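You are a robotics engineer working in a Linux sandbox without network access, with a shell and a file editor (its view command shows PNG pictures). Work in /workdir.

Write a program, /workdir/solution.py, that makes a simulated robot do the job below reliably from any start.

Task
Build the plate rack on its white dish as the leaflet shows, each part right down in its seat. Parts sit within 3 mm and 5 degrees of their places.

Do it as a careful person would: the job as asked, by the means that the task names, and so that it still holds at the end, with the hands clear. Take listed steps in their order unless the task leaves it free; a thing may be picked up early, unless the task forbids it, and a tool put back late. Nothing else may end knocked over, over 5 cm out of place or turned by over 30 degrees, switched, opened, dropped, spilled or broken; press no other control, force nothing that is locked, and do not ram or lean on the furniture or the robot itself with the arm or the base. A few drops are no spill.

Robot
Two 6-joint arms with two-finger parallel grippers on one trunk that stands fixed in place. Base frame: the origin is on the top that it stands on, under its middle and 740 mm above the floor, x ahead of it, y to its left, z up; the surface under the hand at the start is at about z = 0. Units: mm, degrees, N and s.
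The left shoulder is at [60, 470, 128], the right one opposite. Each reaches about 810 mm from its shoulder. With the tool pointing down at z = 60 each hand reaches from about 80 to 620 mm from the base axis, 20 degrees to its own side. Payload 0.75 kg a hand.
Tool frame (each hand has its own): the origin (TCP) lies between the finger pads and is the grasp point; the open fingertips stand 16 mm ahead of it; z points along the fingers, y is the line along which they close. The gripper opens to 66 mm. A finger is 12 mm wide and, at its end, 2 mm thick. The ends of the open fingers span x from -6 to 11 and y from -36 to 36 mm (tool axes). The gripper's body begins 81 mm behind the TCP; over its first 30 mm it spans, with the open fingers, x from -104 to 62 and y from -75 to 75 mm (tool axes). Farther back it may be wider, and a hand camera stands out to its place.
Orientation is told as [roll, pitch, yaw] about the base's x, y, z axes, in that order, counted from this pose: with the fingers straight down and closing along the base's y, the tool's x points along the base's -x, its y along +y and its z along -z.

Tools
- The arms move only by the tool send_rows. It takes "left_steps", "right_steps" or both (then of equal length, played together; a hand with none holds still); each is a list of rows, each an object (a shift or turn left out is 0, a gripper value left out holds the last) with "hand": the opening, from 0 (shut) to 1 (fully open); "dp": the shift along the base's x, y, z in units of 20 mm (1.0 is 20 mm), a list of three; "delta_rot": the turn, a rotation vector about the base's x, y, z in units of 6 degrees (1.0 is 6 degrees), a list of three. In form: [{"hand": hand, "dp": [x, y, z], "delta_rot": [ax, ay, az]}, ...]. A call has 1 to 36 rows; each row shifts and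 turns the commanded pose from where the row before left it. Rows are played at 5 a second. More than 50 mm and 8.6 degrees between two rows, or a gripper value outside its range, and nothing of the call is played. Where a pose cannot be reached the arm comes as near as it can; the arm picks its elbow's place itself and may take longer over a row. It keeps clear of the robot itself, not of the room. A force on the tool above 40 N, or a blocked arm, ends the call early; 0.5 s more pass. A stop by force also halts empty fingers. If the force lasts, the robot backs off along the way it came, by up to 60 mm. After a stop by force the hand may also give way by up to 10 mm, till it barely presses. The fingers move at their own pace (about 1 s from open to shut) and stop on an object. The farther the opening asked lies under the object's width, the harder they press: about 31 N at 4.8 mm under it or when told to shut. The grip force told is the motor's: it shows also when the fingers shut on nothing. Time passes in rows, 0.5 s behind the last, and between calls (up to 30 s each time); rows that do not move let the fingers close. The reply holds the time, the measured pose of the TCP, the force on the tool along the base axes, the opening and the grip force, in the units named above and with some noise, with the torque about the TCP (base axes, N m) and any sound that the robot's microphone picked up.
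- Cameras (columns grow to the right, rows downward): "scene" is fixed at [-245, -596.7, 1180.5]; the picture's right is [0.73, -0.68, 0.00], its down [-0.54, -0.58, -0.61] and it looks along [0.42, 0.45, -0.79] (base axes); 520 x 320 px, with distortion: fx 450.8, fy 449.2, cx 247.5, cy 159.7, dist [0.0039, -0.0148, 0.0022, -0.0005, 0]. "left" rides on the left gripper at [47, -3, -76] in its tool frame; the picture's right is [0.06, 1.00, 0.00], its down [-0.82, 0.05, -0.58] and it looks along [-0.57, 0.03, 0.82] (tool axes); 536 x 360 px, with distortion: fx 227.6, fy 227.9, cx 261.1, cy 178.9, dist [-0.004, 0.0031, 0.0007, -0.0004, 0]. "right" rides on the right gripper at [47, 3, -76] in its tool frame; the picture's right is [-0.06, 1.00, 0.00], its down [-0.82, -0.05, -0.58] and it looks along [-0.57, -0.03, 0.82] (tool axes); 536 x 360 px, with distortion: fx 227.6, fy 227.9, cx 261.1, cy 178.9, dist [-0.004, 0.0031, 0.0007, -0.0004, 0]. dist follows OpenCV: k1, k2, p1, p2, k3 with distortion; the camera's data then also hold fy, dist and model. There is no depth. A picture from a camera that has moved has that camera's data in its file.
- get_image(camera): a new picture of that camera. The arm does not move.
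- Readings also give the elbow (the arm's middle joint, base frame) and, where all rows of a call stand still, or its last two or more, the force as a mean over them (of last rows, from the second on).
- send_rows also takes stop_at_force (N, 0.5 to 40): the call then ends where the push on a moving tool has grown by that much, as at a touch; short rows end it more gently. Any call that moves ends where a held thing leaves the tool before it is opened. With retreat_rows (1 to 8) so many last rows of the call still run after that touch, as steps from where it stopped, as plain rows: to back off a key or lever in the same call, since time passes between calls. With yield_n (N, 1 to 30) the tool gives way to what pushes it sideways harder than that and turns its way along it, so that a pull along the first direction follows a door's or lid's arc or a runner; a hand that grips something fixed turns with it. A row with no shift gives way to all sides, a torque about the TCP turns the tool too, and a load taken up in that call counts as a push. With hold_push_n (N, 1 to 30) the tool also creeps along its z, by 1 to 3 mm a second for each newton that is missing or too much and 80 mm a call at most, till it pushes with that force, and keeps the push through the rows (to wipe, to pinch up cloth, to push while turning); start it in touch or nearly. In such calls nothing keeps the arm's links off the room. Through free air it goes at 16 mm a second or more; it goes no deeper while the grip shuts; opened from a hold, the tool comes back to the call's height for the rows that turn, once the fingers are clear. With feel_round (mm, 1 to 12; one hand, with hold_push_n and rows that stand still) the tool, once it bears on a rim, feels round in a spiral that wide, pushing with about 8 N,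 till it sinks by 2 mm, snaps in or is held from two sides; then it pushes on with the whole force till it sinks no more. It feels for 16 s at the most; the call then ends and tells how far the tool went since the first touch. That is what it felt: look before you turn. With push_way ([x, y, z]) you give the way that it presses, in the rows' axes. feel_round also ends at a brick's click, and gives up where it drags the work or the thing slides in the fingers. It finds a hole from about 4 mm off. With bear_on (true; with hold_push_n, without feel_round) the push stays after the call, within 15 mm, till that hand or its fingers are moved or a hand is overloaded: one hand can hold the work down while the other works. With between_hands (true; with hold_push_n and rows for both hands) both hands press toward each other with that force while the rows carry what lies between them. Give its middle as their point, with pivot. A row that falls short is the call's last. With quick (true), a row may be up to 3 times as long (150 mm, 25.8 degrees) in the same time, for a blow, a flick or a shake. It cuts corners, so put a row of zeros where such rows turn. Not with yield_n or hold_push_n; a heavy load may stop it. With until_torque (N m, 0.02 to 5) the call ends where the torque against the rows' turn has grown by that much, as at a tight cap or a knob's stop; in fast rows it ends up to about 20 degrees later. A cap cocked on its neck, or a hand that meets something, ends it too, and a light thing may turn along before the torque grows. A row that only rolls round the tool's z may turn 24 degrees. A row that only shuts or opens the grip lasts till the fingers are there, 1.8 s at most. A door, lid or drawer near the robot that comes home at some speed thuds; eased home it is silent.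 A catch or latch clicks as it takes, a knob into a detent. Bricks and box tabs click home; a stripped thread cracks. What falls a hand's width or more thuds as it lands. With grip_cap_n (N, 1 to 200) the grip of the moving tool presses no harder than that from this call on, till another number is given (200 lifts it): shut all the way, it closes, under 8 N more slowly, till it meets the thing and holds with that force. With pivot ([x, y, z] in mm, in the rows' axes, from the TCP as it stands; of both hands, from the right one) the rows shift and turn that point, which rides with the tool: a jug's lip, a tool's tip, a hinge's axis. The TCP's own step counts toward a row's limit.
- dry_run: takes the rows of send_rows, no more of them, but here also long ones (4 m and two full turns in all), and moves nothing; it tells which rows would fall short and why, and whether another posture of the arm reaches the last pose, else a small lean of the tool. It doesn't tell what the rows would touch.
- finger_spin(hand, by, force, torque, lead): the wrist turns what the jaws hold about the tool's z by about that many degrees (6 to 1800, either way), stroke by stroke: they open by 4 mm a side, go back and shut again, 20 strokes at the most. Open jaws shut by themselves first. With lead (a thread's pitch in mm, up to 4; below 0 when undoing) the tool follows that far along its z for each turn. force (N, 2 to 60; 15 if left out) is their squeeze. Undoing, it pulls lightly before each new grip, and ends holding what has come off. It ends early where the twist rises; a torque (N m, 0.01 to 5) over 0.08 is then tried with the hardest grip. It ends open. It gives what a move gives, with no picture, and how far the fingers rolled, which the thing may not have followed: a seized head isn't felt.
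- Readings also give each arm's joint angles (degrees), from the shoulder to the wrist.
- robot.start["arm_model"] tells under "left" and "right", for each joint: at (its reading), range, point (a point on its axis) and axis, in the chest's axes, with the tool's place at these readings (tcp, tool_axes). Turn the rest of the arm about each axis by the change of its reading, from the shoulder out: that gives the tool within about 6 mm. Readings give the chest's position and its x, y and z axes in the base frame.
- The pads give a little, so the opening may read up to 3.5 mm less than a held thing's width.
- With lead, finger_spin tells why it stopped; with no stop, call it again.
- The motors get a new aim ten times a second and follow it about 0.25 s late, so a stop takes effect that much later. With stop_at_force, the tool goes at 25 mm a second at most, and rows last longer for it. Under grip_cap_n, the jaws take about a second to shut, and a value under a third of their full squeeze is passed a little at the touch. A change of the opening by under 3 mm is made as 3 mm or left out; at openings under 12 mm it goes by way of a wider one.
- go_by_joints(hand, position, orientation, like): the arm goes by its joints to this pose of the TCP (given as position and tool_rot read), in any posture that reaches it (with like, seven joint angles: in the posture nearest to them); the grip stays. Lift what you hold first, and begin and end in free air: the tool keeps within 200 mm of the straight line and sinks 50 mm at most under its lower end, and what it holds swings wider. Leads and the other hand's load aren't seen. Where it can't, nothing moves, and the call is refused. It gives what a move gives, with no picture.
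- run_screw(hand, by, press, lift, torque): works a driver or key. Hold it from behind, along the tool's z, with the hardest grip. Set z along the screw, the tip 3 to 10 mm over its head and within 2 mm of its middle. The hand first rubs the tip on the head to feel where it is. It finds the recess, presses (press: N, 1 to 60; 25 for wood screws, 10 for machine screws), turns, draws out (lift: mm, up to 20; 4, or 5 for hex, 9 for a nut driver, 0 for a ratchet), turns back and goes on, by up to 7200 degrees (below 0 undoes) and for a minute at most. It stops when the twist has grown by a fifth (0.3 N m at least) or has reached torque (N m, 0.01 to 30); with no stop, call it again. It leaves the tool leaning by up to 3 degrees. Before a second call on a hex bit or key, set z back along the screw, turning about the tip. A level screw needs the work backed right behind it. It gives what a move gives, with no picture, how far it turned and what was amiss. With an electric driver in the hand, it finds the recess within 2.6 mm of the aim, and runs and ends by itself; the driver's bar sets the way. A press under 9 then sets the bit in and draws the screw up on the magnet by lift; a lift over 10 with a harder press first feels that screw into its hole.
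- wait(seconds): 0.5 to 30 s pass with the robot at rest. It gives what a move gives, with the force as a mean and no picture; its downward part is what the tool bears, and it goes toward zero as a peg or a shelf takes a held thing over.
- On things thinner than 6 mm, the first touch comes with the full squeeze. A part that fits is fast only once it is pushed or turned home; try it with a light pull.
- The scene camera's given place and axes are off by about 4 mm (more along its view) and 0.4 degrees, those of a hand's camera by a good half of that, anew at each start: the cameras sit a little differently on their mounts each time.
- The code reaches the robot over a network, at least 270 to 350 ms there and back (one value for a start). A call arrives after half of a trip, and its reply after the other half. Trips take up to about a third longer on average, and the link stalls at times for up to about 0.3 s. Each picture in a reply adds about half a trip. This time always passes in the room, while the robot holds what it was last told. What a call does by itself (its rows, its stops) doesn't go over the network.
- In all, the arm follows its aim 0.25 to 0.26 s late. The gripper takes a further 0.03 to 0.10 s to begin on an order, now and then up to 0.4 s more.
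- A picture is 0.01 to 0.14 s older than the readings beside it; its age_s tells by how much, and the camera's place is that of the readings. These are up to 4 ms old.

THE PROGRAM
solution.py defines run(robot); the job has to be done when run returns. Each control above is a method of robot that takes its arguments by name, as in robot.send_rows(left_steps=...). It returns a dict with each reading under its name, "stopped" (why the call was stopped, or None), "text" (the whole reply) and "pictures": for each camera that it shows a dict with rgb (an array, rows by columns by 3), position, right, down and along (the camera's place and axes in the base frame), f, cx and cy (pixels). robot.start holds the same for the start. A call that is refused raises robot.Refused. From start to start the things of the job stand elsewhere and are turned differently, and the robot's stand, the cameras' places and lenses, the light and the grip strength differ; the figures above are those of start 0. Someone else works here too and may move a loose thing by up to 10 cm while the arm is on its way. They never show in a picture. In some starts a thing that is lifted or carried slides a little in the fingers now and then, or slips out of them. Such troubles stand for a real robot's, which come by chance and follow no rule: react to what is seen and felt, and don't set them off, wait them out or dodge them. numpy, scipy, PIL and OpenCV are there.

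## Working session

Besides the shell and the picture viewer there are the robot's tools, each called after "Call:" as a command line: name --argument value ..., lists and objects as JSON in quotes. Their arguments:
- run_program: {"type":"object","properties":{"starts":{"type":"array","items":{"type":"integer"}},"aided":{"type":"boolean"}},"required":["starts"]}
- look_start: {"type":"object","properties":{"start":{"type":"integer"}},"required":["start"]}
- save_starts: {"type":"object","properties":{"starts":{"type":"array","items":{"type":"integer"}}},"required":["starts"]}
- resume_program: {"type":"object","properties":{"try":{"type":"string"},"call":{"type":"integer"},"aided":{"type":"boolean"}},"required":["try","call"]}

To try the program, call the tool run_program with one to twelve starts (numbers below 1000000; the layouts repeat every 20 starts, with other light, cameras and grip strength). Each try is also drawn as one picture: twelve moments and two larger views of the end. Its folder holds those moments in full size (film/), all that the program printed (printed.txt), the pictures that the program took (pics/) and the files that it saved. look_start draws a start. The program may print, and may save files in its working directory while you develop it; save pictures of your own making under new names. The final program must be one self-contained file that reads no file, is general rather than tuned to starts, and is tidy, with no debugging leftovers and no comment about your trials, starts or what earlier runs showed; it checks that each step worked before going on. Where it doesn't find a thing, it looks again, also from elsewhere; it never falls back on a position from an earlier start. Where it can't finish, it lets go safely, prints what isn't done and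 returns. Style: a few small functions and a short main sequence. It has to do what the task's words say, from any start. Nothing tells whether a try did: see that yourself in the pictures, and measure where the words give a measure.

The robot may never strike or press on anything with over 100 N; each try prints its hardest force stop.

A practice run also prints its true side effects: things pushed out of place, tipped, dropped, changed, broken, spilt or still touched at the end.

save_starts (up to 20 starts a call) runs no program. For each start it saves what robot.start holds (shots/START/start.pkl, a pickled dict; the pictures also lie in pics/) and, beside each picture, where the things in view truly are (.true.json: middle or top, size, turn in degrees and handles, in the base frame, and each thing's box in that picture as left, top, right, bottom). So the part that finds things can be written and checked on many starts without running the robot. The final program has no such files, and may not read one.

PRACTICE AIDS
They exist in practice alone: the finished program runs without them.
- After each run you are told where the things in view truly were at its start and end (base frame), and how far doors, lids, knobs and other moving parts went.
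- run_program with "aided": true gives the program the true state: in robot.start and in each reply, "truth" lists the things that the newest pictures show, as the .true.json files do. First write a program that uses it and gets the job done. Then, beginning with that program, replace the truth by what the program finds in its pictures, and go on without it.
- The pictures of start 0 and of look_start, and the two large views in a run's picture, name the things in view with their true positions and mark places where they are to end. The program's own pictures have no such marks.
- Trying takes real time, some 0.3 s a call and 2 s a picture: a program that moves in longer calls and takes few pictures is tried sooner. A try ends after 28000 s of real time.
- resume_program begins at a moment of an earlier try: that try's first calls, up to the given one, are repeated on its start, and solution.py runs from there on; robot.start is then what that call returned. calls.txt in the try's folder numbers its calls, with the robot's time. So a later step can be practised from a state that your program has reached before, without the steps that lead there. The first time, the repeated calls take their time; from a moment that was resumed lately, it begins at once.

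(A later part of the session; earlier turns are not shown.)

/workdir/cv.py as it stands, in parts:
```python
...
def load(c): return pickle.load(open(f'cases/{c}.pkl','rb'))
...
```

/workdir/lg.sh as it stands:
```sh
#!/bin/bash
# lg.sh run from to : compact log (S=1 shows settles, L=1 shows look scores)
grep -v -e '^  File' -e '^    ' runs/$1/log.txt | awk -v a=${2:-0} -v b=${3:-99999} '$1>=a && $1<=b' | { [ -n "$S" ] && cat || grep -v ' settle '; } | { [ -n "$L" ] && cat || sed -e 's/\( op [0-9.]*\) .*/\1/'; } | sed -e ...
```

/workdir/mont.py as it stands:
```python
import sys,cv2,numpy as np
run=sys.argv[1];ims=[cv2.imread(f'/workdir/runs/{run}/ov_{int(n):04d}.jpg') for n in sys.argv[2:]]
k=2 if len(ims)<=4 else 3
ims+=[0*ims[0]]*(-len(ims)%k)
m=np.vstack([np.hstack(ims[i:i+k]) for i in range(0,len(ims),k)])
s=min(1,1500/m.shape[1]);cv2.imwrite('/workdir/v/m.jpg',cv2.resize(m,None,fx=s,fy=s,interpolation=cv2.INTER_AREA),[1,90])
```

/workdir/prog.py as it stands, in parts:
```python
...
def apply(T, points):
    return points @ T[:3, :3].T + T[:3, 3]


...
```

```bash
cd /workdir && W=215 ./lg.sh 026_start111 27 75 | grep -v -e ' sink ' -e 'travel room' -e guess -e entered -e ' > ' | head -40; echo; W=150 ./lg.sh 026_start108 26 300 | grep -e '===' -e SETBACK -e check -e '> find' | head -30
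```

```text
29 107 look l [479.3 319.1 107.4 179.5 19.5 88 ] op 66.0  bar [480.2 295 16.4 -0.6 -0.4 87.9] dish: [174 296.3 0.5 -0.6 -0.4 87.7] true [478 296 36] yaw 88.0 tilt 0 err [1.3 0.1 0.5]
32 112 look l [481.5 311.7 87.7 179.3 19.7 87.7] op 34.1  bar [480.1 294.9 16.4 -0.5 -0.4 87.8] dish: [174 296.2 0.5 -0.5 -0.4 87.7] true [478 296 36] yaw 88.0 tilt 0 err [1.3 0.1 0.5]
34 115 look l [480.4 295.3 45 179.6 19.4 87.6] op 34.1  bar [480.2 294.8 16.4 -0.5 -0.3 87.8] dish: [174 296 0.5 -0.5 -0.3 87.7] true [478 296 36] yaw 88.0 tilt 0 err [1.3 -0 0.5]
35 118 grasp off [1.5 0 -0.6] [-0 -0.1 0 ] op 17.4
37 121 look l [479.4 293.2 91.3 -179.8 19.8 87.2] op 17.4  bar held [9.2 -0.1 26.9 179.9 -19.9 -179.9] dish: [173 294 47 -0.2 0.1 -93.1] true [478 295 83] yaw 87.0 tilt 0 err [0.6 -1.1 0 ]
40 132 look l [307.6 -60.6 135 179.4 19.6 179.9] op 17.4  bar held [9.1 0 27.1 179.8 -20 180 ] dish: [1.2 -58.7 90.5 0.4 0.4 -0 ] true [305 -59 127] yaw -180.0 tilt 0 err [1.9 0.1 -0.5]
42 136 look l [306.6 -61.6 71.9 179.7 20 -179.6] op 17.4  bar held [9.1 0.1 27.4 179.9 -19.8 180 ] dish: [0.5 -59.8 27.1 0.2 -0.2 0.4] true [304 -60 64] yaw -179.0 tilt 0 err [1.9 0.1 -0.9]
44 139 look l [305.9 -62.8 65.9 179.7 19.8 179.9] op 17.4  bar held [9 0.2 27.6 180 -19.7 180 ] dish: [-0.1 -61 20.9 0.2 -0.1 -0.1] true [303 -61 58] yaw 180.0 tilt 0 err [2.3 -0.1 -1.1]
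48 163 send {'feel_round': 2.5} [': [-0.4, 6.3, -4.3]'] [-5.1, 6.4, 7.6]
49 163 !! stopped in row 3 (left hand): the force on the tool changed by as much as was asked; the commanded pose now lies on the row's line, as far along as the tool got []
49 165 send {'stop_at_force': 2} [] [-0.6, -0.8, 2.0]
49 165 felt [6.4 0.9]
50 165 look l [306.8 -57.1 49.3 -179.5 20.8 179.8] op 17.4  bar held [9.2 0.1 27.2 -179.8 -20.6 179.7] dish: [1 -55.7 4.7 -0.5 -0.2 -0.3] true [304 -56 42] yaw 180.0 tilt 0 err [2.4 0.5 -1.3]
50 165 after lower [5.9 -1 ]
60 185 look l [282.3 -63.7 116.8 -176.5 22.1 -179 ] op 66.0  bar [306.9 -61.6 21.9 0 0 0.1] dish: [-0 -61 6 -0 -0 0] true [304 -36 37] yaw -180.0 tilt 108 err [1.5 -25 5 ]
60 185 check bar 0.0 -0.0 0 lean 0.0
60 185 SETBACK the bar is not seen in its seat
60 185 === move bar 0 right grip 0
63 199 look r [297.7 -63.9 111 -179.4 9.5 -179.5] op 66.0  bar [306.7 -61.6 21.8 0 0 0 ] dish: [-0 -61 6 -0 -0 0] true [304 -36 37] yaw -180.0 tilt 108 err [1.5 -25 5 ]
63 199 TROUBLE in approach the bar is not seen where it should be
63 199 SETBACK the bar is not seen where it should be
67 204 look r [242.5 -67.8 200.4 -180 -0.1 179.9] op 66.0
69 210 look r [289.2 -132.2 199.1 179.4 0.2 -115.2] op 66.0
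71 215 look r [348.9 -119.2 199.9 -179.8 -0 -50.3] op 66.0
73 223 look r [310.1 -109.8 220.9 -179.8 -20 -179.7] op 66.0
73 223 === move bar [319.6 64.4 111 -72.4 90 -46.2] right grip 16

26 64 === move bar 0 left grip 1
54 156 check bar 0.4 -0.1 1 lean 0.2
54 156 === move bar 1 left grip 0
81 214 check bar 0.3 -0.4 1 lean 0.0
81 214 === move rail 2 right grip 0
160 420 SETBACK the rail is not seen where it should be
169 442 > find
186 501 === move rail 2 right grip 0
219 598 check rail 0.9 4.3 1 lean 0.9
219 598 SETBACK the rail is 4.3 mm and 0.9 degrees off its seat
219 598 === move rail 2 right grip 1
250 654 check rail 1.1 5.2 1 lean 1.0
250 654 SETBACK the rail is 5.2 mm and 1.0 degrees off its seat
250 654 === move rail 2 left grip 0
```

```bash
cd /workdir && S=1 W=200 ./lg.sh 026_start111 44 58 | cut -c1-150; echo; W=215 ./lg.sh 026_start108 82 161 | grep -v -e 'travel room' -e guess -e ' > ' | head -90
```

```text
44 139 look l [305.9 -62.8 65.9 179.7 19.8 179.9] op 17.4  bar held [9 0.2 27.6 180 -19.7 180 ] dish: [-0.1 -61 20.9 0.2 -0.1 -0.1] true [303 -61 58] 
45 142 sink [0.6 -0.2 -0.2 0.6 0.5 0.1]
46 144 entered 2.0 [0.4 6.7] 2.3
47 146 entered 5.5 [0.8 3.7] 7.6
48 163 send {'feel_round': 2.5} [': [-0.4, 6.3, -4.3]'] [-5.1, 6.4, 7.6]
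49 163 !! stopped in row 3 (left hand): the force on the tool changed by as much as was asked; the commanded pose now lies on the row's line, as far a
49 165 send {'stop_at_force': 2} [] [-0.6, -0.8, 2.0]
49 165 felt [6.4 0.9]
50 165 look l [306.8 -57.1 49.3 -179.5 20.8 179.8] op 17.4  bar held [9.2 0.1 27.2 -179.8 -20.6 179.7] dish: [1 -55.7 4.7 -0.5 -0.2 -0.3] true [304 -5
50 165 after lower [5.9 -1 ]
50 165 settle [0.9 5.6 0 ]
51 167 settle [1.7 2.6 7.5]
52 170 settle [0 -3 9.3]
53 172 settle [0.2 -4 8.5]
54 174 settle [0.1 -3.6 8.5]
55 176 settle [0.2 -3.3 8.6]
56 178 settle [0 -3.1 8.5]
56 178 > let_go

84 227 look r [447.2 -20.5 103.7 -179.5 20.1 -89.7] op 66.0  rail [446.4 1.4 15.6 0.2 0 -89.6] dish: [140.8 -0.9 -0.1 0.2 0 -90.1] true [446 -1 34] yaw -90.0 tilt 0 err [0.3 0 -0.1]
88 234 look r [446 -14.8 83.6 -180 20.2 -89.5] op 28.0  rail [446.4 1.5 15.6 0.2 0.1 -89.6] dish: [140.8 -0.9 -0 0.2 0.1 -90.1] true [446 -1 34] yaw -90.0 tilt 0 err [0.2 0.1 -0 ]
91 239 look r [445 1.1 38.1 179.9 20.1 -89.9] op 28.0  rail [446.5 1.5 15.6 0.2 0.1 -89.7] dish: [140.9 -0.9 -0 0.2 0.1 -90.1] true [446 -1 34] yaw -90.0 tilt 0 err [0.3 0.1 -0 ]
93 243 grasp off [-0.6 -0 -0.2] [0 -0.2 0 ] op 15.6
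95 247 look r [445.8 0.2 89.3 -179.8 19.9 -89.4] op 15.6  rail held [7.5 -0.2 22.4 179.9 -19.8 -179.7] dish: [140.4 -1.6 50 -0.2 -0.1 89.8] true [446 -1 84] yaw -90.0 tilt 0 err [-0.1 -0.7 -0 ]
97 251 look r [258.1 37 146.2 179.9 19.4 -89.1] op 15.6  rail held [7.7 -0.3 22.3 179.9 -20 -179.7] dish: [-46.9 36.5 106.8 0.1 0.5 90.2] true [259 37 139] yaw -90.0 tilt 0 err [-0.3 -0.3 1.8]
99 255 look r [257.5 38.1 97 -179.9 20.2 -89.3] op 15.6  rail held [7.8 -0.3 22.2 179.9 -20 -179.7] dish: [-47.3 37.7 57.8 -0.1 -0.2 89.9] true [259 39 90] yaw -90.0 tilt 0 err [-0.9 -1.4 1.8]
101 258 look r [257.6 40.3 97.6 -179.9 20.8 -89.2] op 15.6  rail held [7.8 -0.3 22.2 179.9 -20 -179.7] dish: [-47.2 40.1 58.3 -0.2 -0.8 90 ] true [259 41 91] yaw -90.0 tilt 1 err [-0.7 -1.2 1.3]
102 261 sink [0.4 -1.2 -0.6 1.2 -1.2 -0.7]
103 263 sink [1 1 -0 0.8 1 -0.2]
104 265 sink [-0.2 0.6 -1.4 -0.7 0.6 -1.2]
105 267 entered 2.0 [2.7 21.7] -0.2
106 269 entered 5.5 [1.5 20.9] -1.2
107 271 entered 9.0 [2.2 15 ] 1.2
108 273 entered 12.5 [1.1 15.4] 3.2
109 275 entered 16.0 [1 13.3] 10.8
110 275 !! stopped in row 5 (right hand): it sank and bears again, or is held from two sides []
110 279 send {'feel_round': 2.5} ['the right tool went since the first touch: [1.1, 0.3, -7.7]'] [-1.2, -3.1, 5.5]
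110 279 felt [1.8 6 ]
111 279 look r [259.7 40.8 66 -179.7 20.8 -89.4] op 15.6  rail held [8.5 -0.3 21.2 -180 -23.2 179.9] dish: [-45 39.1 27.4 -0.3 2.4 90.2] true [261 42 61] yaw -90.0 tilt 3 err [-0.6 -2.1 0.4]
111 279 after lower [1.8 9.3]
113 283 look r [260.9 43.7 112.5 -179.1 22.2 -88.9] op 15.6  rail held [8.2 -0.3 20.9 179.9 -22.9 179.8] dish: [-43.6 42.5 74.4 -1 0.6 90.5] true [262 45 107] yaw -90.0 tilt 2 err [-0.4 -2.3 1.4]
115 286 look r [258.5 41 104.8 -179.9 23.6 -89.8] op 15.6  rail held [8.5 -0.3 21 179.9 -23.2 179.8] dish: [-46.4 40.1 66.4 -0.3 -0.5 89.8] true [260 42 99] yaw -90.0 tilt 0 err [-1 -2.1 1.4]
117 289 look r [258 40.2 95.2 179.7 23.4 -89.9] op 15.6  rail held [8.6 -0.4 21.1 179.9 -23.2 179.8] dish: [-47.1 39.1 56.7 0.1 -0.2 90 ] true [259 41 90] yaw -90.0 tilt 0 err [-0.6 -1.9 0.7]
118 292 sink [0 -0.3 2.3 -0.2 -0.3 2.1]
119 294 entered 2.0 [1.8 22.9] -0.4
120 296 entered 5.5 [1.6 18.7] 0.0
121 298 entered 9.0 [1.3 15.3] 2.2
122 300 entered 12.5 [0.7 15.2] 9.1
123 300 !! stopped in row 5 (right hand): it sank and bears again, or is held from two sides []
123 307 send {'feel_round': 2.5} ['the right tool went since the first touch: [0.4, 1.1, -7.3]'] [-0.8, -1.5, 3.5]
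123 307 felt [2.9 10.8]
124 325 send {'feel_round': 2.5} ['the right tool went since the first touch: [-0.9, 0.5, -1.1]'] [-1.0, -4.3, 12.0]
125 325 !! stopped in row 4 (right hand): the force on the tool changed by as much as was asked; the commanded pose now lies on the row's line, as far along as the tool got []
125 326 send {'stop_at_force': 2} [] [-0.5, -5.2, 4.2]
125 326 felt [3.7 11.5]
126 326 look r [258.1 42.2 67.6 -178.8 26.2 -90.4] op 15.6  rail held [10.1 -0.5 18.8 -179.5 -30 179.2] dish: [-46.3 39.8 30.6 -1 3.8 89.3] true [260 43 64] yaw -91.0 tilt 4 err [-1.1 -2 0.5]
126 326 after lower [1.8 15 ]
128 330 look r [258.4 45.4 107.3 -177.9 27.2 -90.4] op 15.6  rail held [10.1 -0.5 18.7 -179.5 -29.9 179.1] dish: [-45.8 43 70.4 -1.8 2.7 88.9] true [260 45 105] yaw -91.0 tilt 3 err [-0.8 -1.1 -0.7]
130 332 look r [257.6 40.9 103.8 -180 30.3 -90.3] op 15.6  rail held [9.9 -0.5 18.7 -179.5 -29.8 179.1] dish: [-47.3 40 67 -0 -0.6 90 ] true [259 42 101] yaw -90.0 tilt 1 err [-0.8 -2.2 -0 ]
132 335 look r [259.8 40.4 94.1 -179.9 30.1 -90.3] op 15.6  rail held [10 -0.5 18.7 -179.5 -29.9 179.2] dish: [-45.1 39.2 57.1 0 -0.3 89.9] true [261 41 91] yaw -90.0 tilt 1 err [-0.6 -1.9 0.1]
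133 338 sink [0.8 -0 1.6 1.2 -0 2.2]
134 340 sink [-1.7 1.1 0.1 -1.8 1.1 0.3]
135 342 sink [-0.5 -0.4 -1.6 -1.2 -0.4 -2 ]
136 344 sink [0.1 -1 -2.5 0.4 -1 -2.3]
137 346 entered 2.0 [1.7 23.3] 1.6
138 348 entered 5.5 [1.5 19.4] 2.3
139 350 entered 9.0 [1.3 16.1] 1.9
140 352 entered 12.5 [0.5 12.3] 1.1
141 354 entered 16.0 [0.5 8.4] 1.7
142 356 entered 19.5 [1.4 7 ] 4.6
143 373 send {'feel_round': 2.5} ['the right tool went since the first touch: [-3.8, -2.5, -1.1]'] [-0.2, -0.9, 6.4]
144 373 !! stopped in row 4 (right hand): the force on the tool changed by as much as was asked; the commanded pose now lies on the row's line, as far along as the tool got []
144 375 send {'stop_at_force': 2} [] [1.0, 1.0, 1.5]
144 375 felt [5.3 8.1]
145 375 look r [254.5 38.4 67.1 -179.9 30.8 -91.3] op 15.6  rail held [10.4 -0.3 17.4 180 -35.2 179.9] dish: [-50.5 37 31 -0.2 4.5 88.3] true [256 40 64] yaw -92.0 tilt 4 err [-1.1 -1.6 1 ]
145 375 after lower [7.2 16.6]
147 378 look r [256.1 40.3 105.7 -179.5 32.2 -90.9] op 15.6  rail held [10.5 -0.3 17.4 180 -35.2 179.9] dish: [-48.7 39.4 69.7 -0.5 3 88.5] true [256 42 103] yaw -92.0 tilt 3 err [0.7 -1.6 0.7]
149 381 look r [258.6 39 101.8 -179.7 36 -89.7] op 15.6  rail held [10.4 -0.3 17.4 180 -35.2 179.9] dish: [-46.2 39.6 65.8 -0.3 -0.8 89.8] true [259 41 99] yaw -91.0 tilt 1 err [0.2 -1.7 0.8]
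151 384 look r [258.4 36.6 93.7 179.7 35.7 -90.1] op 15.6  rail held [10.4 -0.4 17.4 179.9 -35.2 179.9] dish: [-46.4 36.9 57.7 0.1 -0.5 89.6] true [258 38 91] yaw -91.0 tilt 1 err [1.1 -1.2 0.7]
152 386 sink [-0.1 -0.4 -0 0.7 -0.4 -0.4]
153 388 entered 2.0 [1.4 23.2] 0.3
154 390 entered 5.5 [1.5 19.2] 0.8
155 392 entered 9.0 [1.1 17.4] 0.7
156 395 entered 12.5 [0.4 17.3] 6.8
157 395 !! stopped in row 5 (right hand): it sank and bears again, or is held from two sides []
157 400 send {'feel_round': 2.5} ['the right tool went since the first touch: [0.5, 3.8, -7.2]'] [-0.7, -2.9, 4.6]
157 400 felt [4.3 10.4]
158 418 send {'feel_round': 2.5} ['the right tool went since the first touch: [-2.6, -1.3, -1.2]'] [1.2, 1.6, 4.8]
159 418 !! stopped in row 4 (right hand): the force on the tool changed by as much as was asked; the commanded pose now lies on the row's line, as far along as the tool got []
159 420 send {'stop_at_force': 2} [] [0.0, -0.2, 2.4]
159 420 felt [6 12.8]
160 420 look r [256.4 41 68.5 -178 37.1 -89.9] op 15.6  rail held [10.3 -0.4 17.9 180 -35.2 179.9] dish: [-47.8 42.8 32.3 -1.7 -1.9 88.6] true [257 45 65] yaw -91.0 tilt 4 err [0.2 -2.8 1.2]
160 420 TROUBLE in insert the rail is not seen where it should be
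160 420 SETBACK the rail is not seen where it should be
```

```bash
cd /workdir && cat > st4.py <<'EOF'
import glob,re,sys
kind=sys.argv[1]
for f in sorted(sum([glob.glob(f'runs/{p}*/log.txt') for p in sys.argv[2:]],[])):
    out=[];cur=None;last=''
    for l in open(f):
        w=l.split()
        if len(w)<3: continue
        if '=== move' in l:
            cur=None
            if w[4]==kind and len(out)<5: cur=[w[5][:2]+w[-3][0]+w[-1]];out.append(cur)
        elif cur is not None:
            t=re.sub(r'[\[\]]',' ',l).split()
            if w[2]==kind and 'true' in l: last=t[t.index('true')+1:t.index('true')+3]+[t[t.index('yaw')+1]]
            if w[2]=='entered':
                if t[3]=='2.0': cur.append('|'+','.join(x.rstrip('.').replace('.0','') for x in last));cur.append('')
                cur[-1]='e'+t[5]
            if w[2]=='felt': cur.append('f%s/%s'%(t[3],t[4]))
            if w[2]=='after': cur.append('=%s/%s'%(t[4],t[5]));ns=0
            if w[2]=='settle' and cur[-1][0] in '=s': cur.append('s')
            if w[2]=='SETBACK': cur.append('X')
            if 'STAGED' in l: cur.append('drop')
    print(f.split('/')[1][9:],'   '.join(' '.join(c)[:150] for c in out))
EOF
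python st4.py rail 024 026 | cut -c1-330; python st4.py bar 024 026 | cut -c1-200;  python st4.py cup 024 026 | cut -c1-100
```

```text
80 2r0 |260,37,-90 e5.7 =0.5/1.2 s   3r1 |351,39,-90 e5.7 =0.3/0.7 s
87 2l0 |259,41,-91 e4.2 =1.8/0.4 s   3r3 |352,40,-90 e4.1 =1.2/1.4 s
94 2r0 |261,39,-90 e10.2 f1.1/1.5 =0.9/0.8 s   3r3 |352,39,-90 e10.2 f0.7/1.7 =0.8/1.2 s
99 2r1 |260,39,-90 e10.3 f1.3/1.5 =1.6/3.1 s   3l0 |350,42,90 e6. =0.9/0.6 s
101 2r0 |262,40,-91 e5.6 =0.5/0.6 s   3r3 |351,40,-90 e3.6 =0.9/0.6 s
102 2r0 |261,39,-90 e5.7 =0.9/1.3 s   3r3 |352,39,-90 e2.5 =0.5/0.9 s
103 2r0 |261,38,-90 e4.5 =1.5/1.7 s   3r3 |351,38,-90 e6.5 =1.2/1.5 s
105 2r0 |261,39,-90 e6.6 =1.2/8.5 |261,40,-90 e10.2 f2.7/11.4 =2.5/10.1 |262,41,-90 e10.7 f4.4/10.2 =4.2/10.3 |262,38,-90 e6.4 f3.3/8.3 =3.5/10.6 |262,42,   3r0 |353,40,-90 e10.3 f1.4/3.1 =1.4/1.3 s
106 2r0 |260,38,-90 e15.6 f1./2.3 =0.6/1.2 s   3r3 |350,39,-90 e5.1 =0.7/1.3 s
108 2r0 |259,41,-90 e13.3 f1.8/6. =1.8/9.3 |259,41,-90 e15.2 f2.9/10.8 f3.7/11.5 =1.8/15. |261,41,-90 e7. f5.3/8.1 =7.2/16.6 |258,38,-91 e17.3 f4.3/10.4 f   2r0 |260,40,-90 e6.3 =1.5/4.6 s X   2r1 |259,41,-90 e8.2 =1.2/5.6 s X   2l0 |257,41,-90 e18.6 f4./13.5 f7.3/14.1 =4.4/14.9 |257,40,-90 e12.4 f3.8/11.9 =2./14. |259,40,-90 e1
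109 2r0 |260,39,-90 e12.3 f1.5/13.9 =1.3/12.2 |261,41,-90 e24.9 f2./10.4 f3.2/3.7 =2.1/1.2 s   3r3 drop X
111 
113 2r0 |260,39,-90 e9.9 f1.3/1.3 =0.8/1. s   3r0 drop X   3l0 |350,40,-90 e8.6 f4.2/8.7 =7.6/16. |350,39,-90 e6.4 =1.1/5.7 s X   3l0 |348,40,-90 e12.3 f3.4/8.5 f4.2/-0. =0.9/0.8 s
116 
117 2r0 |261,38,-91 e4.7 =1.2/1.6 s   3r3 |352,40,-91 e7.9 =0.8/1.2 s
118 2r0 |258,40,-90 e10.3 f1.1/1.5 =0.8/2.4 s   3r3 |351,40,-90 e10.9 f1.8/3.7 =1./1.3 s
80 0l1 |308,-63,-180 e0.4 =0.9/1.3 s   1l0 |304,140,0 e3.9 =0.7/6.1 |302,138,0 e3.5 =2.3/2.1 s
87 0l9 |305,-63,180 e-0.4 =1.5/-1.1 s   1l0 |303,140,0 e3.1 =1.5/-1.1 s
94 0l1 |306,-60,0 e2.6 =1.6/0.9 s   [4l21 =3.2/-0.6 s s   [4l16 X   [4l17 =1.4/-1.2 s   1l2 |306,140,180 e2.7 =1.4/-0.2 s
99 0l1 |305,-61,0 e3.2 =0.9/-0.3 s   1l0 |303,141,0 e3.2 =0.7/-0.7 s
101 0l1 |304,-60,0 e5.2 =0.9/8.4 |304,-60,0 e5.7 X =1.4/0.5   0l1 |304,-60,0 e7.6 f0.9/5.6 f4.4/4.4 =4.1/7.6 |304,-60,0 e3.9 =0.8/-0.4 s   1l3 |305,139,0 e1.7 =0.7/-0.2 s
102 0l1 |304,-60,0 e7.4 =1./-0.2 s   1l0 X =1./-0.9   1l0 |304,139,0 e3.6 =0.6/-0.7 s
103 0l1 drop X   0l1 |305,-60,0 e4.1 =0.7/0. s   1l0 |303,139,0 e4. =1.1/-0.3 s
105 0l1 |305,-60,0 e3.1 =2./-0.5 s   1l0 |304,140,0 e4. =1./-0.4 s
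106 0l1 |304,-59,0 e7.7 f0.9/-0.3 =0.9/-0.1 s   1l0 |305,141,0 e2.3 =0.1/-0.3 s
108 0l1 |304,-63,180 e4.8 =1.2/0.8 s   1l0 |305,139,0 e4.4 =0.9/-0.8 s
109 0l1 drop X   0l1 |305,-60,-180 e2.7 =0.8/0.2 s   1l0 drop X   1l0 |305,141,0 e4.3 =0.8/-0.3 s
111 0l1 |303,-61,180 e3.7 f6.4/0.9 =5.9/-1. s s s s s s s X   0r0 X   [3r16 =1.6/6. =2.7/5.9 =3.5/5.5 =1.3/4.5 s   0l1 X =2./0.2   0l4 X =2.1/-0.3
113 0l1 |304,-61,0 e5.1 =1./7.4 |305,-60,0 e4.7 =1.8/-0.2 s   1l3 |304,139,180 e3.1 =0.5/0.3 s
116 0l1 |304,-60,0 e2.5 =1.4/0.1 s   1l0 drop X   [4l24 =2.3/0.2 s   [l16 X   [l16 X
117 0l1 |305,-61,-180 e2.1 =1.2/-0.5 s   1l3 |305,140,-1 e1.1 =0.9/0.1 s
118 0l1 |304,-60,0 e3.5 =0.9/0. s   1l0 |304,141,-180 e3.1 =1./-0.7 s
80 
87 14r0 |306,-132,-90 e2.6 =0.4/0.5 s
94 14r0 |307,-133,-90 e5.3 f1.4/0.2 =1.2/0.5 s
99 14r0 |303,-132,-90 e3.9 =2.2/0.2 s
101 14r0 |306,-132,-90 e15.3 f1.5/14.1 =1.9/16.3 |306,-132,-90 e14.9 f4.2/14.5 =4.4/14.7 |306,-131,-
102 14r0 X   14r0 X   14r2 X   14r0 X   14r2 X
103 14r0 |306,-134,90 e3.5 =0.3/0.5 s
105 14r0 X   14r0 drop X   14r0 |306,-134,90 e1.7 =0.9/0.3 s
106 14r0 X   14r0 |305,-132,-90 e2.8 =0.9/0.5 s
108 
109 14r0 |305,-132,90 e3.4 =0.8/0.1 s
111 14r0 X   14r0 |306,-130,90 e1.9 =0.7/0.5 s
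113 14r0 drop X   14r0 |306,-132,-90 e2. =0.5/0.5 s
116 14r0 |306,-133,90 e2.4 =0.7/0.5 s
117 14r0 |305,-133,-90 e1.9 =0.2/0.3 s
118 14r0 |306,-133,90 e2.8 =0.2/-0.3 s
```

```bash
cd /workdir && cat > tr1.py <<'EOF'
import pickle,sys
rec=pickle.load(open(f'runs/{sys.argv[1]}/rec.pkl','rb'));a,b=map(int,sys.argv[2:4]);n0=int(sys.argv[4]) if len(sys.argv)>4 else 0
for n in range(a,b):
    if n-n0-1>=len(rec): break
    name,kw,o=rec[n-n0-1]
    if name!='get_image': continue
    tr=o.get('truth');tr=tr['things'] if isinstance(tr,dict) else tr or []
    print(n,' '.join('%s%s y%d t%d %s'%(x['name'][-4:],[int(c) for c in x['centre']],x['yaw'],x['tilt'],x['foot_top_z']) for x in tr if x['name'] in('cross bar','long rail') and x['centre'][0]<400))
EOF
python tr1.py 026_start108 101 252 | awk 'NR%1==0' | grep -v ", 1[0-9][0-9]\] y" | cut -c1-170 | head -32; python - <<'EOF'
import pickle
rec=pickle.load(open('/workdir/runs/026_start108/rec.pkl','rb'))
tr=rec[110][2]['truth'];tr=tr['things'] if isinstance(tr,dict) else tr
print([x for x in tr if x['name']=='long rail'][0]);print({x['name'] for x in tr})
EOF
python mont.py 026_start108 111 126 219 250
```

```text
101  bar[305, 139, 42] y0 t0 [22.0, 62.0]  bar[305, -61, 42] y-180 t0 [22.0, 62.0] rail[259, 41, 91] y-90 t1 [71.0, 111.0]
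111  bar[306, 141, 42] y0 t3 [22.0, 63.0]  bar[306, -61, 42] y-180 t1 [22.0, 62.0] rail[261, 42, 61] y-90 t3 [37.0, 85.0]
115  bar[306, 139, 42] y0 t0 [22.0, 62.0]  bar[307, -61, 42] y-180 t0 [22.0, 62.0] rail[260, 42, 99] y-90 t0 [81.0, 118.0]
117  bar[306, 139, 42] y0 t0 [22.0, 62.0]  bar[307, -61, 42] y-180 t0 [22.0, 62.0] rail[259, 41, 90] y-90 t0 [71.0, 108.0]
126  bar[306, 142, 43] y0 t4 [22.0, 63.0]  bar[306, -59, 43] y180 t4 [22.0, 63.0] rail[260, 43, 64] y-91 t4 [37.0, 90.0]
132  bar[307, 140, 42] y0 t0 [22.0, 62.0]  bar[306, -60, 42] y180 t0 [22.0, 62.0] rail[261, 41, 91] y-90 t1 [73.0, 109.0]
145  bar[305, 139, 42] y0 t1 [22.0, 62.0]  bar[305, -60, 42] y-180 t0 [22.0, 62.0] rail[256, 40, 64] y-92 t4 [37.0, 90.0]
149  bar[305, 140, 50] y-2 t0 [30.0, 70.0]  bar[305, -60, 42] y-180 t0 [22.0, 62.0] rail[259, 41, 99] y-91 t1 [80.0, 119.0]
151  bar[305, 140, 50] y-2 t0 [30.0, 70.0]  bar[305, -60, 42] y-180 t0 [22.0, 62.0] rail[258, 38, 91] y-91 t1 [72.0, 110.0]
160  bar[305, 148, 39] y0 t64 [22.0, 56.0]  bar[305, -58, 43] y-180 t7 [22.0, 64.0] rail[257, 45, 65] y-91 t4 [39.0, 91.0]
163  bar[305, 148, 39] y0 t65 [22.0, 55.0]  bar[305, -60, 42] y-180 t0 [22.0, 62.0]
165  bar[305, 148, 39] y0 t65 [22.0, 55.0]  bar[305, -60, 42] y-180 t0 [22.0, 62.0]
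170  bar[305, 148, 39] y0 t65 [22.0, 55.0]  bar[305, -60, 42] y-180 t0 [22.0, 62.0]
171  bar[305, 148, 39] y0 t65 [22.0, 55.0]  bar[305, -60, 42] y-180 t0 [22.0, 62.0]
174  bar[305, 148, 39] y0 t65 [22.0, 55.0]  bar[305, -60, 42] y-180 t0 [22.0, 62.0]
177  bar[305, 148, 39] y0 t65 [22.0, 55.0]  bar[305, -60, 42] y-180 t0 [22.0, 62.0]
180  bar[305, 148, 39] y0 t65 [22.0, 55.0]  bar[305, -60, 42] y-180 t0 [22.0, 62.0]
183  bar[305, 148, 39] y0 t65 [22.0, 55.0]  bar[305, -60, 42] y-180 t0 [22.0, 62.0]
186  bar[305, 148, 39] y0 t65 [22.0, 55.0]  bar[305, -60, 42] y-180 t0 [22.0, 62.0]
189  bar[305, 148, 39] y0 t65 [22.0, 55.0]  bar[305, -60, 42] y-180 t0 [22.0, 62.0]
193  bar[305, 148, 39] y0 t65 [22.0, 55.0]  bar[305, -60, 42] y-180 t0 [22.0, 62.0]
195  bar[305, 148, 39] y0 t65 [22.0, 55.0]  bar[305, -60, 42] y-180 t0 [22.0, 62.0]
198  bar[305, 148, 39] y0 t65 [22.0, 55.0]  bar[305, -60, 42] y-180 t0 [22.0, 62.0]
202  bar[305, 148, 39] y0 t65 [22.0, 55.0]  bar[305, -60, 42] y-180 t0 [22.0, 62.0] rail[258, 37, 95] y-90 t0 [77.0, 113.0]
204  bar[305, 148, 39] y0 t65 [22.0, 55.0]  bar[305, -60, 42] y-180 t0 [22.0, 62.0] rail[260, 40, 88] y-90 t0 [70.0, 107.0]
215  bar[305, 148, 39] y0 t66 [22.0, 55.0]  bar[305, -58, 43] y180 t7 [22.0, 64.0] rail[260, 42, 59] y-90 t1 [40.0, 79.0]
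219  bar[305, 147, 39] y0 t64 [22.0, 56.0]  bar[305, -58, 43] y-180 t6 [22.0, 64.0] rail[260, 42, 59] y-90 t1 [40.0, 79.0]
221  bar[305, 147, 39] y0 t64 [22.0, 56.0]  bar[305, -58, 43] y-180 t6 [22.0, 64.0] rail[260, 42, 59] y-90 t1 [40.0, 79.0]
224  bar[305, 147, 39] y0 t64 [22.0, 56.0]  bar[305, -58, 43] y-180 t6 [22.0, 64.0] rail[260, 42, 59] y-90 t1 [40.0, 79.0]
226  bar[305, 147, 39] y0 t64 [22.0, 56.0]  bar[305, -58, 43] y-180 t6 [22.0, 64.0] rail[260, 42, 59] y-90 t1 [40.0, 79.0]
233  bar[305, 148, 39] y0 t65 [22.0, 55.0]  bar[305, -60, 42] y180 t0 [22.0, 62.0] rail[258, 39, 92] y-90 t0 [74.0, 110.0]
235  bar[305, 148, 39] y0 t65 [22.0, 55.0]  bar[305, -60, 42] y180 t0 [22.0, 62.0] rail[259, 41, 88] y-90 t0 [70.0, 106.0]
{'name': 'long rail', 'centre': [261.0, 42.0, 61.0], 'size': [250.0, 16.0, 36.0], 'yaw': -90.0, 'tilt': 3, 'foot_top_z': [37.0, 85.0]}
{'plate hoop', 'cutlery cup', 'glass peg', 'cup divider', 'cross bar', 'long rail'}
```

View /workdir/v/m.jpg

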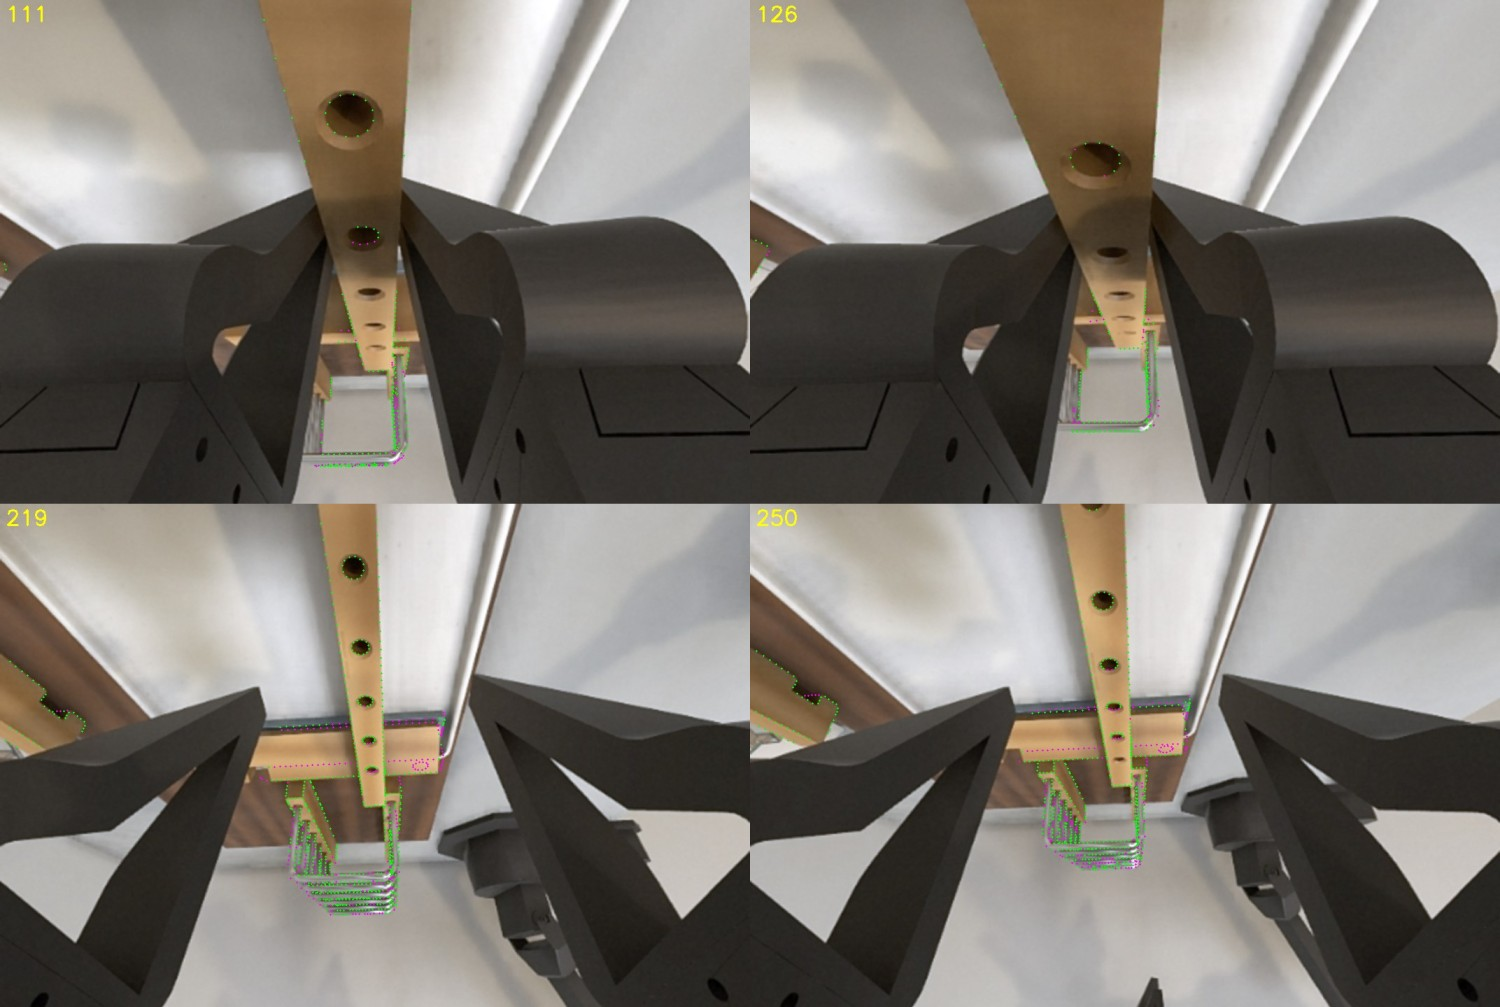

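```bash
cd /workdir && cat > st5.py <<'EOF'
import glob,pickle,sys,numpy as np
from prog import *
np.set_printoptions(suppress=True,precision=1,linewidth=200)
R={}
for f in sorted(sum([glob.glob(f'runs/{p}*/ds.pkl') for p in sys.argv[1:]],[])):
    ds={d['n']:d for d in pickle.load(open(f,'rb'))};L=[l.split() for l in open(f.replace('ds.pkl','log.txt'))];L=[w for w in L if len(w)>3]
    seen=set();bars=None
    for i,w in enumerate(L):
        if w[2]=='===' and w[4]=='rail' and w[5] not in seen:
            seen.add(w[5]);key=w[5]+w[-3][0]
            j=next((k for k in range(i+1,len(L)) if L[k][2:4]==['>','insert'] or L[k][2]=='SETBACK'),None)
            if j is None or L[j][2]=='SETBACK': continue
            ns=[]
            for k in range(j,len(L)):
                if L[k][2]=='look': ns.append(int(L[k][0]))
                if L[k][2] in('sink','SETBACK'): break
            if len(ns)<3: continue
            row=[]
            for n in ns[:3]:
                d=ds[n];tr=d['truth'];tr=tr['things'] if isinstance(tr,dict) else tr or []
                tb=[x['centre'] for x in tr if x['name']=='cross bar'];
                if len(tb)==2: bars=np.array(tb)
                e=[apply(T,np.array([0,0,18.])) for k,T,h,*_ in d['things'] if h][0];eb=np.array([apply(T,np.array([0,0,20.])) for k,T,*_ in d['things'] if k=='bar'])
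                t=[x['centre'] for x in tr if x['name']=='long rail']
                if not t or bars is None: break
                t=min(t,key=lambda c:np.linalg.norm(c-e));row.append((e-eb.mean(0))-(t-bars.mean(0)))
            if len(row)==3: R.setdefault(key,[]).append((f.split('/')[1],np.array(row),np.ptp(bars[:,1]),np.ptp(eb[:,1])))
for k,v in sorted(R.items()):
    a=np.array([x[1] for x in v]);print(k,len(v),'mean x',a[:,:,0].mean(0),'sd',a[:,:,0].std(0),' y',a[:,:,1].mean(0),'sd',a[:,:,1].std(0),' z',a[:,:,2].mean(0),a[:,:,2].std(0))
    print('    y last',np.sort(a[:,2,1]));print('    spacing',np.array([x[2] for x in v]).astype(int))
EOF
OMP_NUM_THREADS=1 python st5.py 022 023 024 026; python tr1.py 026_start105 101 200 | grep -v ", 1[0-9][0-9]\] y" | cut -c1-150 | head -14
```

```text
2l 4 mean x [ 0.   0.1 -0.3] sd [0.2 0.4 0.4]  y [0.9 0.7 0.6] sd [0.5 0.3 0.4]  z [1.5 0.5 0.6] [0.3 0.1 0.6]
    y last [0.  0.5 0.8 0.9]
    spacing [199 200 199 199]
2r 33 mean x [-0.1 -0.7 -0.7] sd [0.6 0.5 0.6]  y [-0.  -0.7 -0.9] sd [0.8 0.6 0.6]  z [0.9 1.3 1.3] [0.4 0.4 0.5]
    y last [-2.4 -1.8 -1.7 -1.7 -1.6 -1.6 -1.5 -1.5 -1.2 -1.2 -1.1 -1.1 -1.1 -1.1 -1.  -1.  -0.8 -0.8 -0.7 -0.6 -0.6 -0.6 -0.6 -0.5 -0.4 -0.4 -0.4 -0.3 -0.2 -0.2  0.1  0.3  0.4]
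    spacing [201 200 200 200 200 202 200 201 200 201 201 200 200 198 199 201 201 200 201 201 200 200 200 201 200 201 202 200 200 199 201 200 201]
3l 3 mean x [1.2 1.  1.3] sd [0.5 1.  1. ]  y [1.  1.4 1.4] sd [0.5 0.7 0.6]  z [1.  0.7 0.8] [0.2 0.2 0.3]
    y last [0.6 1.3 2.2]
    spacing [200 200 200]
3r 30 mean x [0.4 0.7 0.8] sd [0.7 0.6 0.6]  y [-0.7 -0.9 -1. ] sd [0.6 0.7 0.7]  z [0.6 0.8 0.8] [0.3 0.4 0.4]
    y last [-2.3 -2.  -1.8 -1.8 -1.7 -1.7 -1.6 -1.6 -1.6 -1.5 -1.3 -1.3 -1.1 -1.1 -1.  -1.  -0.9 -0.9 -0.6 -0.6 -0.5 -0.4 -0.4 -0.4 -0.4 -0.2 -0.   0.   0.1  0.6]
    spacing [200 200 200 200 200 200 200 200 200 200 200 200 200 200 200 200 200 200 200 200 200 200 200 200 200 200 200 200 200 200]
107  bar[306, 140, 42] y0 t2 [22.0, 63.0]  bar[306, -60, 42] y0 t1 [22.0, 62.0] rail[262, 41, 60] y-90 t2 [37.0, 84.0]
109  bar[307, 140, 42] y0 t0 [22.0, 62.0]  bar[307, -60, 42] y0 t0 [22.0, 62.0] rail[262, 42, 94] y-90 t3 [70.0, 118.0]
111  bar[307, 140, 42] y0 t0 [22.0, 62.0]  bar[307, -60, 42] y0 t0 [22.0, 62.0] rail[260, 41, 92] y-90 t1 [73.0, 111.0]
113  bar[307, 140, 42] y0 t0 [22.0, 62.0]  bar[307, -60, 42] y0 t0 [22.0, 62.0] rail[261, 40, 85] y-90 t0 [66.0, 104.0]
122  bar[306, 136, 43] y0 t13 [22.0, 65.0]  bar[306, -64, 43] y0 t11 [22.0, 65.0] rail[261, 39, 66] y-90 t0 [48.0, 84.0]
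128  bar[306, 140, 42] y0 t0 [22.0, 62.0]  bar[306, -61, 42] y0 t0 [22.0, 62.0] rail[262, 41, 89] y-90 t0 [71.0, 107.0]
137  bar[306, 135, 44] y0 t16 [22.0, 65.0]  bar[307, -65, 44] y0 t15 [22.0, 65.0] rail[262, 37, 65] y-90 t0 [47.0, 83.0]
143  bar[307, 135, 44] y0 t16 [22.0, 65.0]  bar[307, -65, 44] y0 t15 [22.0, 65.0] rail[262, 38, 91] y-90 t1 [72.0, 110.0]
154  bar[305, 137, 43] y0 t9 [22.0, 64.0]  bar[305, -61, 42] y0 t2 [22.0, 63.0] rail[260, 38, 61] y-90 t3 [37.0, 86.0]
158  bar[305, 140, 42] y0 t0 [22.0, 62.0]  bar[306, -60, 42] y0 t0 [22.0, 62.0] rail[261, 42, 99] y-90 t1 [81.0, 118.0]
160  bar[305, 140, 42] y0 t0 [22.0, 62.0]  bar[306, -60, 42] y0 t0 [22.0, 62.0] rail[262, 42, 90] y-90 t0 [72.0, 109.0]
168  bar[307, 139, 42] y0 t0 [22.0, 62.0]  bar[307, -61, 42] y0 t0 [22.0, 62.0] rail[262, 40, 56] y-90 t0 [38.0, 74.0]
173  bar[307, 140, 42] y0 t0 [22.0, 62.0]  bar[307, -60, 42] y0 t0 [22.0, 62.0] rail[262, 39, 56] y-90 t0 [38.0, 74.0]
175  bar[307, 140, 42] y0 t0 [22.0, 62.0]  bar[307, -60, 42] y0 t0 [22.0, 62.0] rail[262, 39, 56] y-90 t0 [38.0, 74.0]
```

```bash
cd /workdir && W=200 ./lg.sh 026_start116 100 150 | grep -v -e guess -e entered -e ' sink' -e ' lower' | tail -32 | cut -c1-190; echo; W=200 ./lg.sh 026_start102 225 523 | grep -e '===' -e SETBACK -e STAGED -e IMPASSE -e '!!' -e 'room [0-9] ' | uniq | head -24 | cut -c1-170
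```

```text
116 318 > next_move
116 318 === move bar [403.8 230.7 111.2 -39.5 89.9 42.8] left grip 17
116 318 > approach
116 318 travel room 21 height 85 2
119 359 look l [452.3 210.8 85.3 -179.9 30 -91.5] op 65.9  bar [432.1 307.9 24.5 90.1 -0 88.6] dish: [123.8 309.7 9.1 90.1 -0.1 88.6] true [448 308 25] yaw 89.0 tilt 90 err [1.3 1.2 0.1]
122 363 look l [451.3 222.7 65.7 179.9 30.1 -91.5] op 56.2  bar [432.2 308 24.3 90.1 -0.1 88.6] dish: [123.7 309.8 9 90.1 -0.1 88.6] true [448 308 25] yaw 89.0 tilt 90 err [1.2 1.3 -0.1]
124 366 look l [452.5 239.9 39 179.9 30.2 -91.3] op 56.2  bar [432 308 24.3 90 0 88.6] dish: [123.6 309.8 9 90 -0 88.6] true [448 308 25] yaw 89.0 tilt 90 err [1 1.3 -0 ]
125 369 > grasp
126 370 grasp off [0 -0 -0.5] [-0 -0.2 0 ] op 39.4
126 370 > lift
128 374 look l [450.8 239 84 -179.9 29.7 -91.6] op 39.4  bar held [-53 20.9 44.4 -89.7 -29.8 179.7] dish: [123.2 309.5 56.3 90 0.1 88.6] true [448 308 72] yaw 89.0 tilt 90 err [0.7 1 0.3]
128 374 > insert
128 374 travel room 25 height 184 2
131 389 look l [396.6 254.9 263.2 -178.8 -60 -8.7] op 39.4  bar held [-53.2 20.9 44.9 -89.7 -29.8 179.7] dish: [97.3 235 179.1 24 89.6 106.2] true [404 255 194] yaw 22.0 tilt 90 err [1.5 -0.
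133 394 look l [396.4 253.9 192.9 -178.5 -60.3 -9.1] op 39.4  bar held [-53.1 21 44.8 -89.7 -29.8 179.7] dish: [97.4 234.4 108.9 -13.8 89.5 68.4] true [404 254 124] yaw 19.0 tilt 90 err [1.7
135 396 look l [395.7 252.7 188 -178.9 -60.2 -9 ] op 39.4  bar held [-53.1 21 44.9 -89.7 -29.8 179.7] dish: [96.5 233.2 104 -5 89.7 77 ] true [403 252 119] yaw 9.0 tilt 90 err [1.8 1 1.1]
141 407 look l [396.8 253.8 179.7 -179 -60.5 -8.6] op 39.4  bar held [-53.1 21 44.8 -89.7 -29.7 179.6] dish: [97.9 234.4 95.8 -51.4 89.6 30.8] true [405 254 111] yaw 3.0 tilt 90 err [1.1 0.2
142 410 > let_go
146 416 look l [350.1 259.6 207.1 -177.9 -60.6 -9.1] op 65.9  bar [406.6 232.1 112.4 83.3 89.7 165.4] dish: [97.3 234.9 96.9 74 89.7 156.1] true [406 254 111] yaw 59.0 tilt 90 err [-0.4 0.7 
146 416 > next_move
146 416 === move bar 1 left grip 2
146 416 > approach
146 416 travel room 15 height 388 3
147 416 !! stopped in row 7 (left hand): the arm was blocked (upper arm on something outside) []
147 420 TROUBLE in approach the left arm was stopped: stopped in row 7 (left hand): the arm was blocked (upper arm on something outside)
147 420 SETBACK the left arm was stopped: stopped in row 7 (left hand): the arm was blocked (upper arm on something outside)
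147 420 IMPASSE not set
147 420 > next_move
147 420 === move peg 12 right grip 0
147 420 > approach
147 420 travel room 25 height 226 2
149 431 travel room 30 height 177 2

242 631 === move hoop 4 left grip 0
278 707 === move hoop 5 left grip 0
308 768 === move hoop 6 left grip 0
319 797 !! STAGED DROP hoop [311.1 21.7 127.7 0.1 -0.3 -0.3]
321 800 SETBACK the held thing left the tool
338 846 === move hoop 6 right grip 0
347 902 SETBACK the right arm cannot reach that far
372 964 === move hoop 6 right grip 0
381 1009 SETBACK the right arm cannot reach that far
406 1070 === move hoop 6 right grip 0
415 1110 !! stopped in row 14 (right hand): the held thing left the tool []
415 1118 SETBACK the right arm was stopped: stopped in row 14 (right hand): the held thing left the tool
417 1121 IMPASSE not set
417 1121 === move hoop 7 left grip 0
468 1222 === move hoop 8 left grip 0
523 1379 !! stopped in row 35 (left hand): the arm was blocked (hand on something outside) []
523 1388 === move hoop 9 left grip 0
523 1388 SETBACK there is no free way for the left arm
523 1388 === move hoop 9 left grip 0
523 1388 SETBACK there is no free way for the left arm
523 1388 === move hoop 9 left grip 0
523 1388 SETBACK there is no free way for the left arm
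523 1388 === move hoop 9 left grip 0
523 1388 SETBACK there is no free way for the left arm
```

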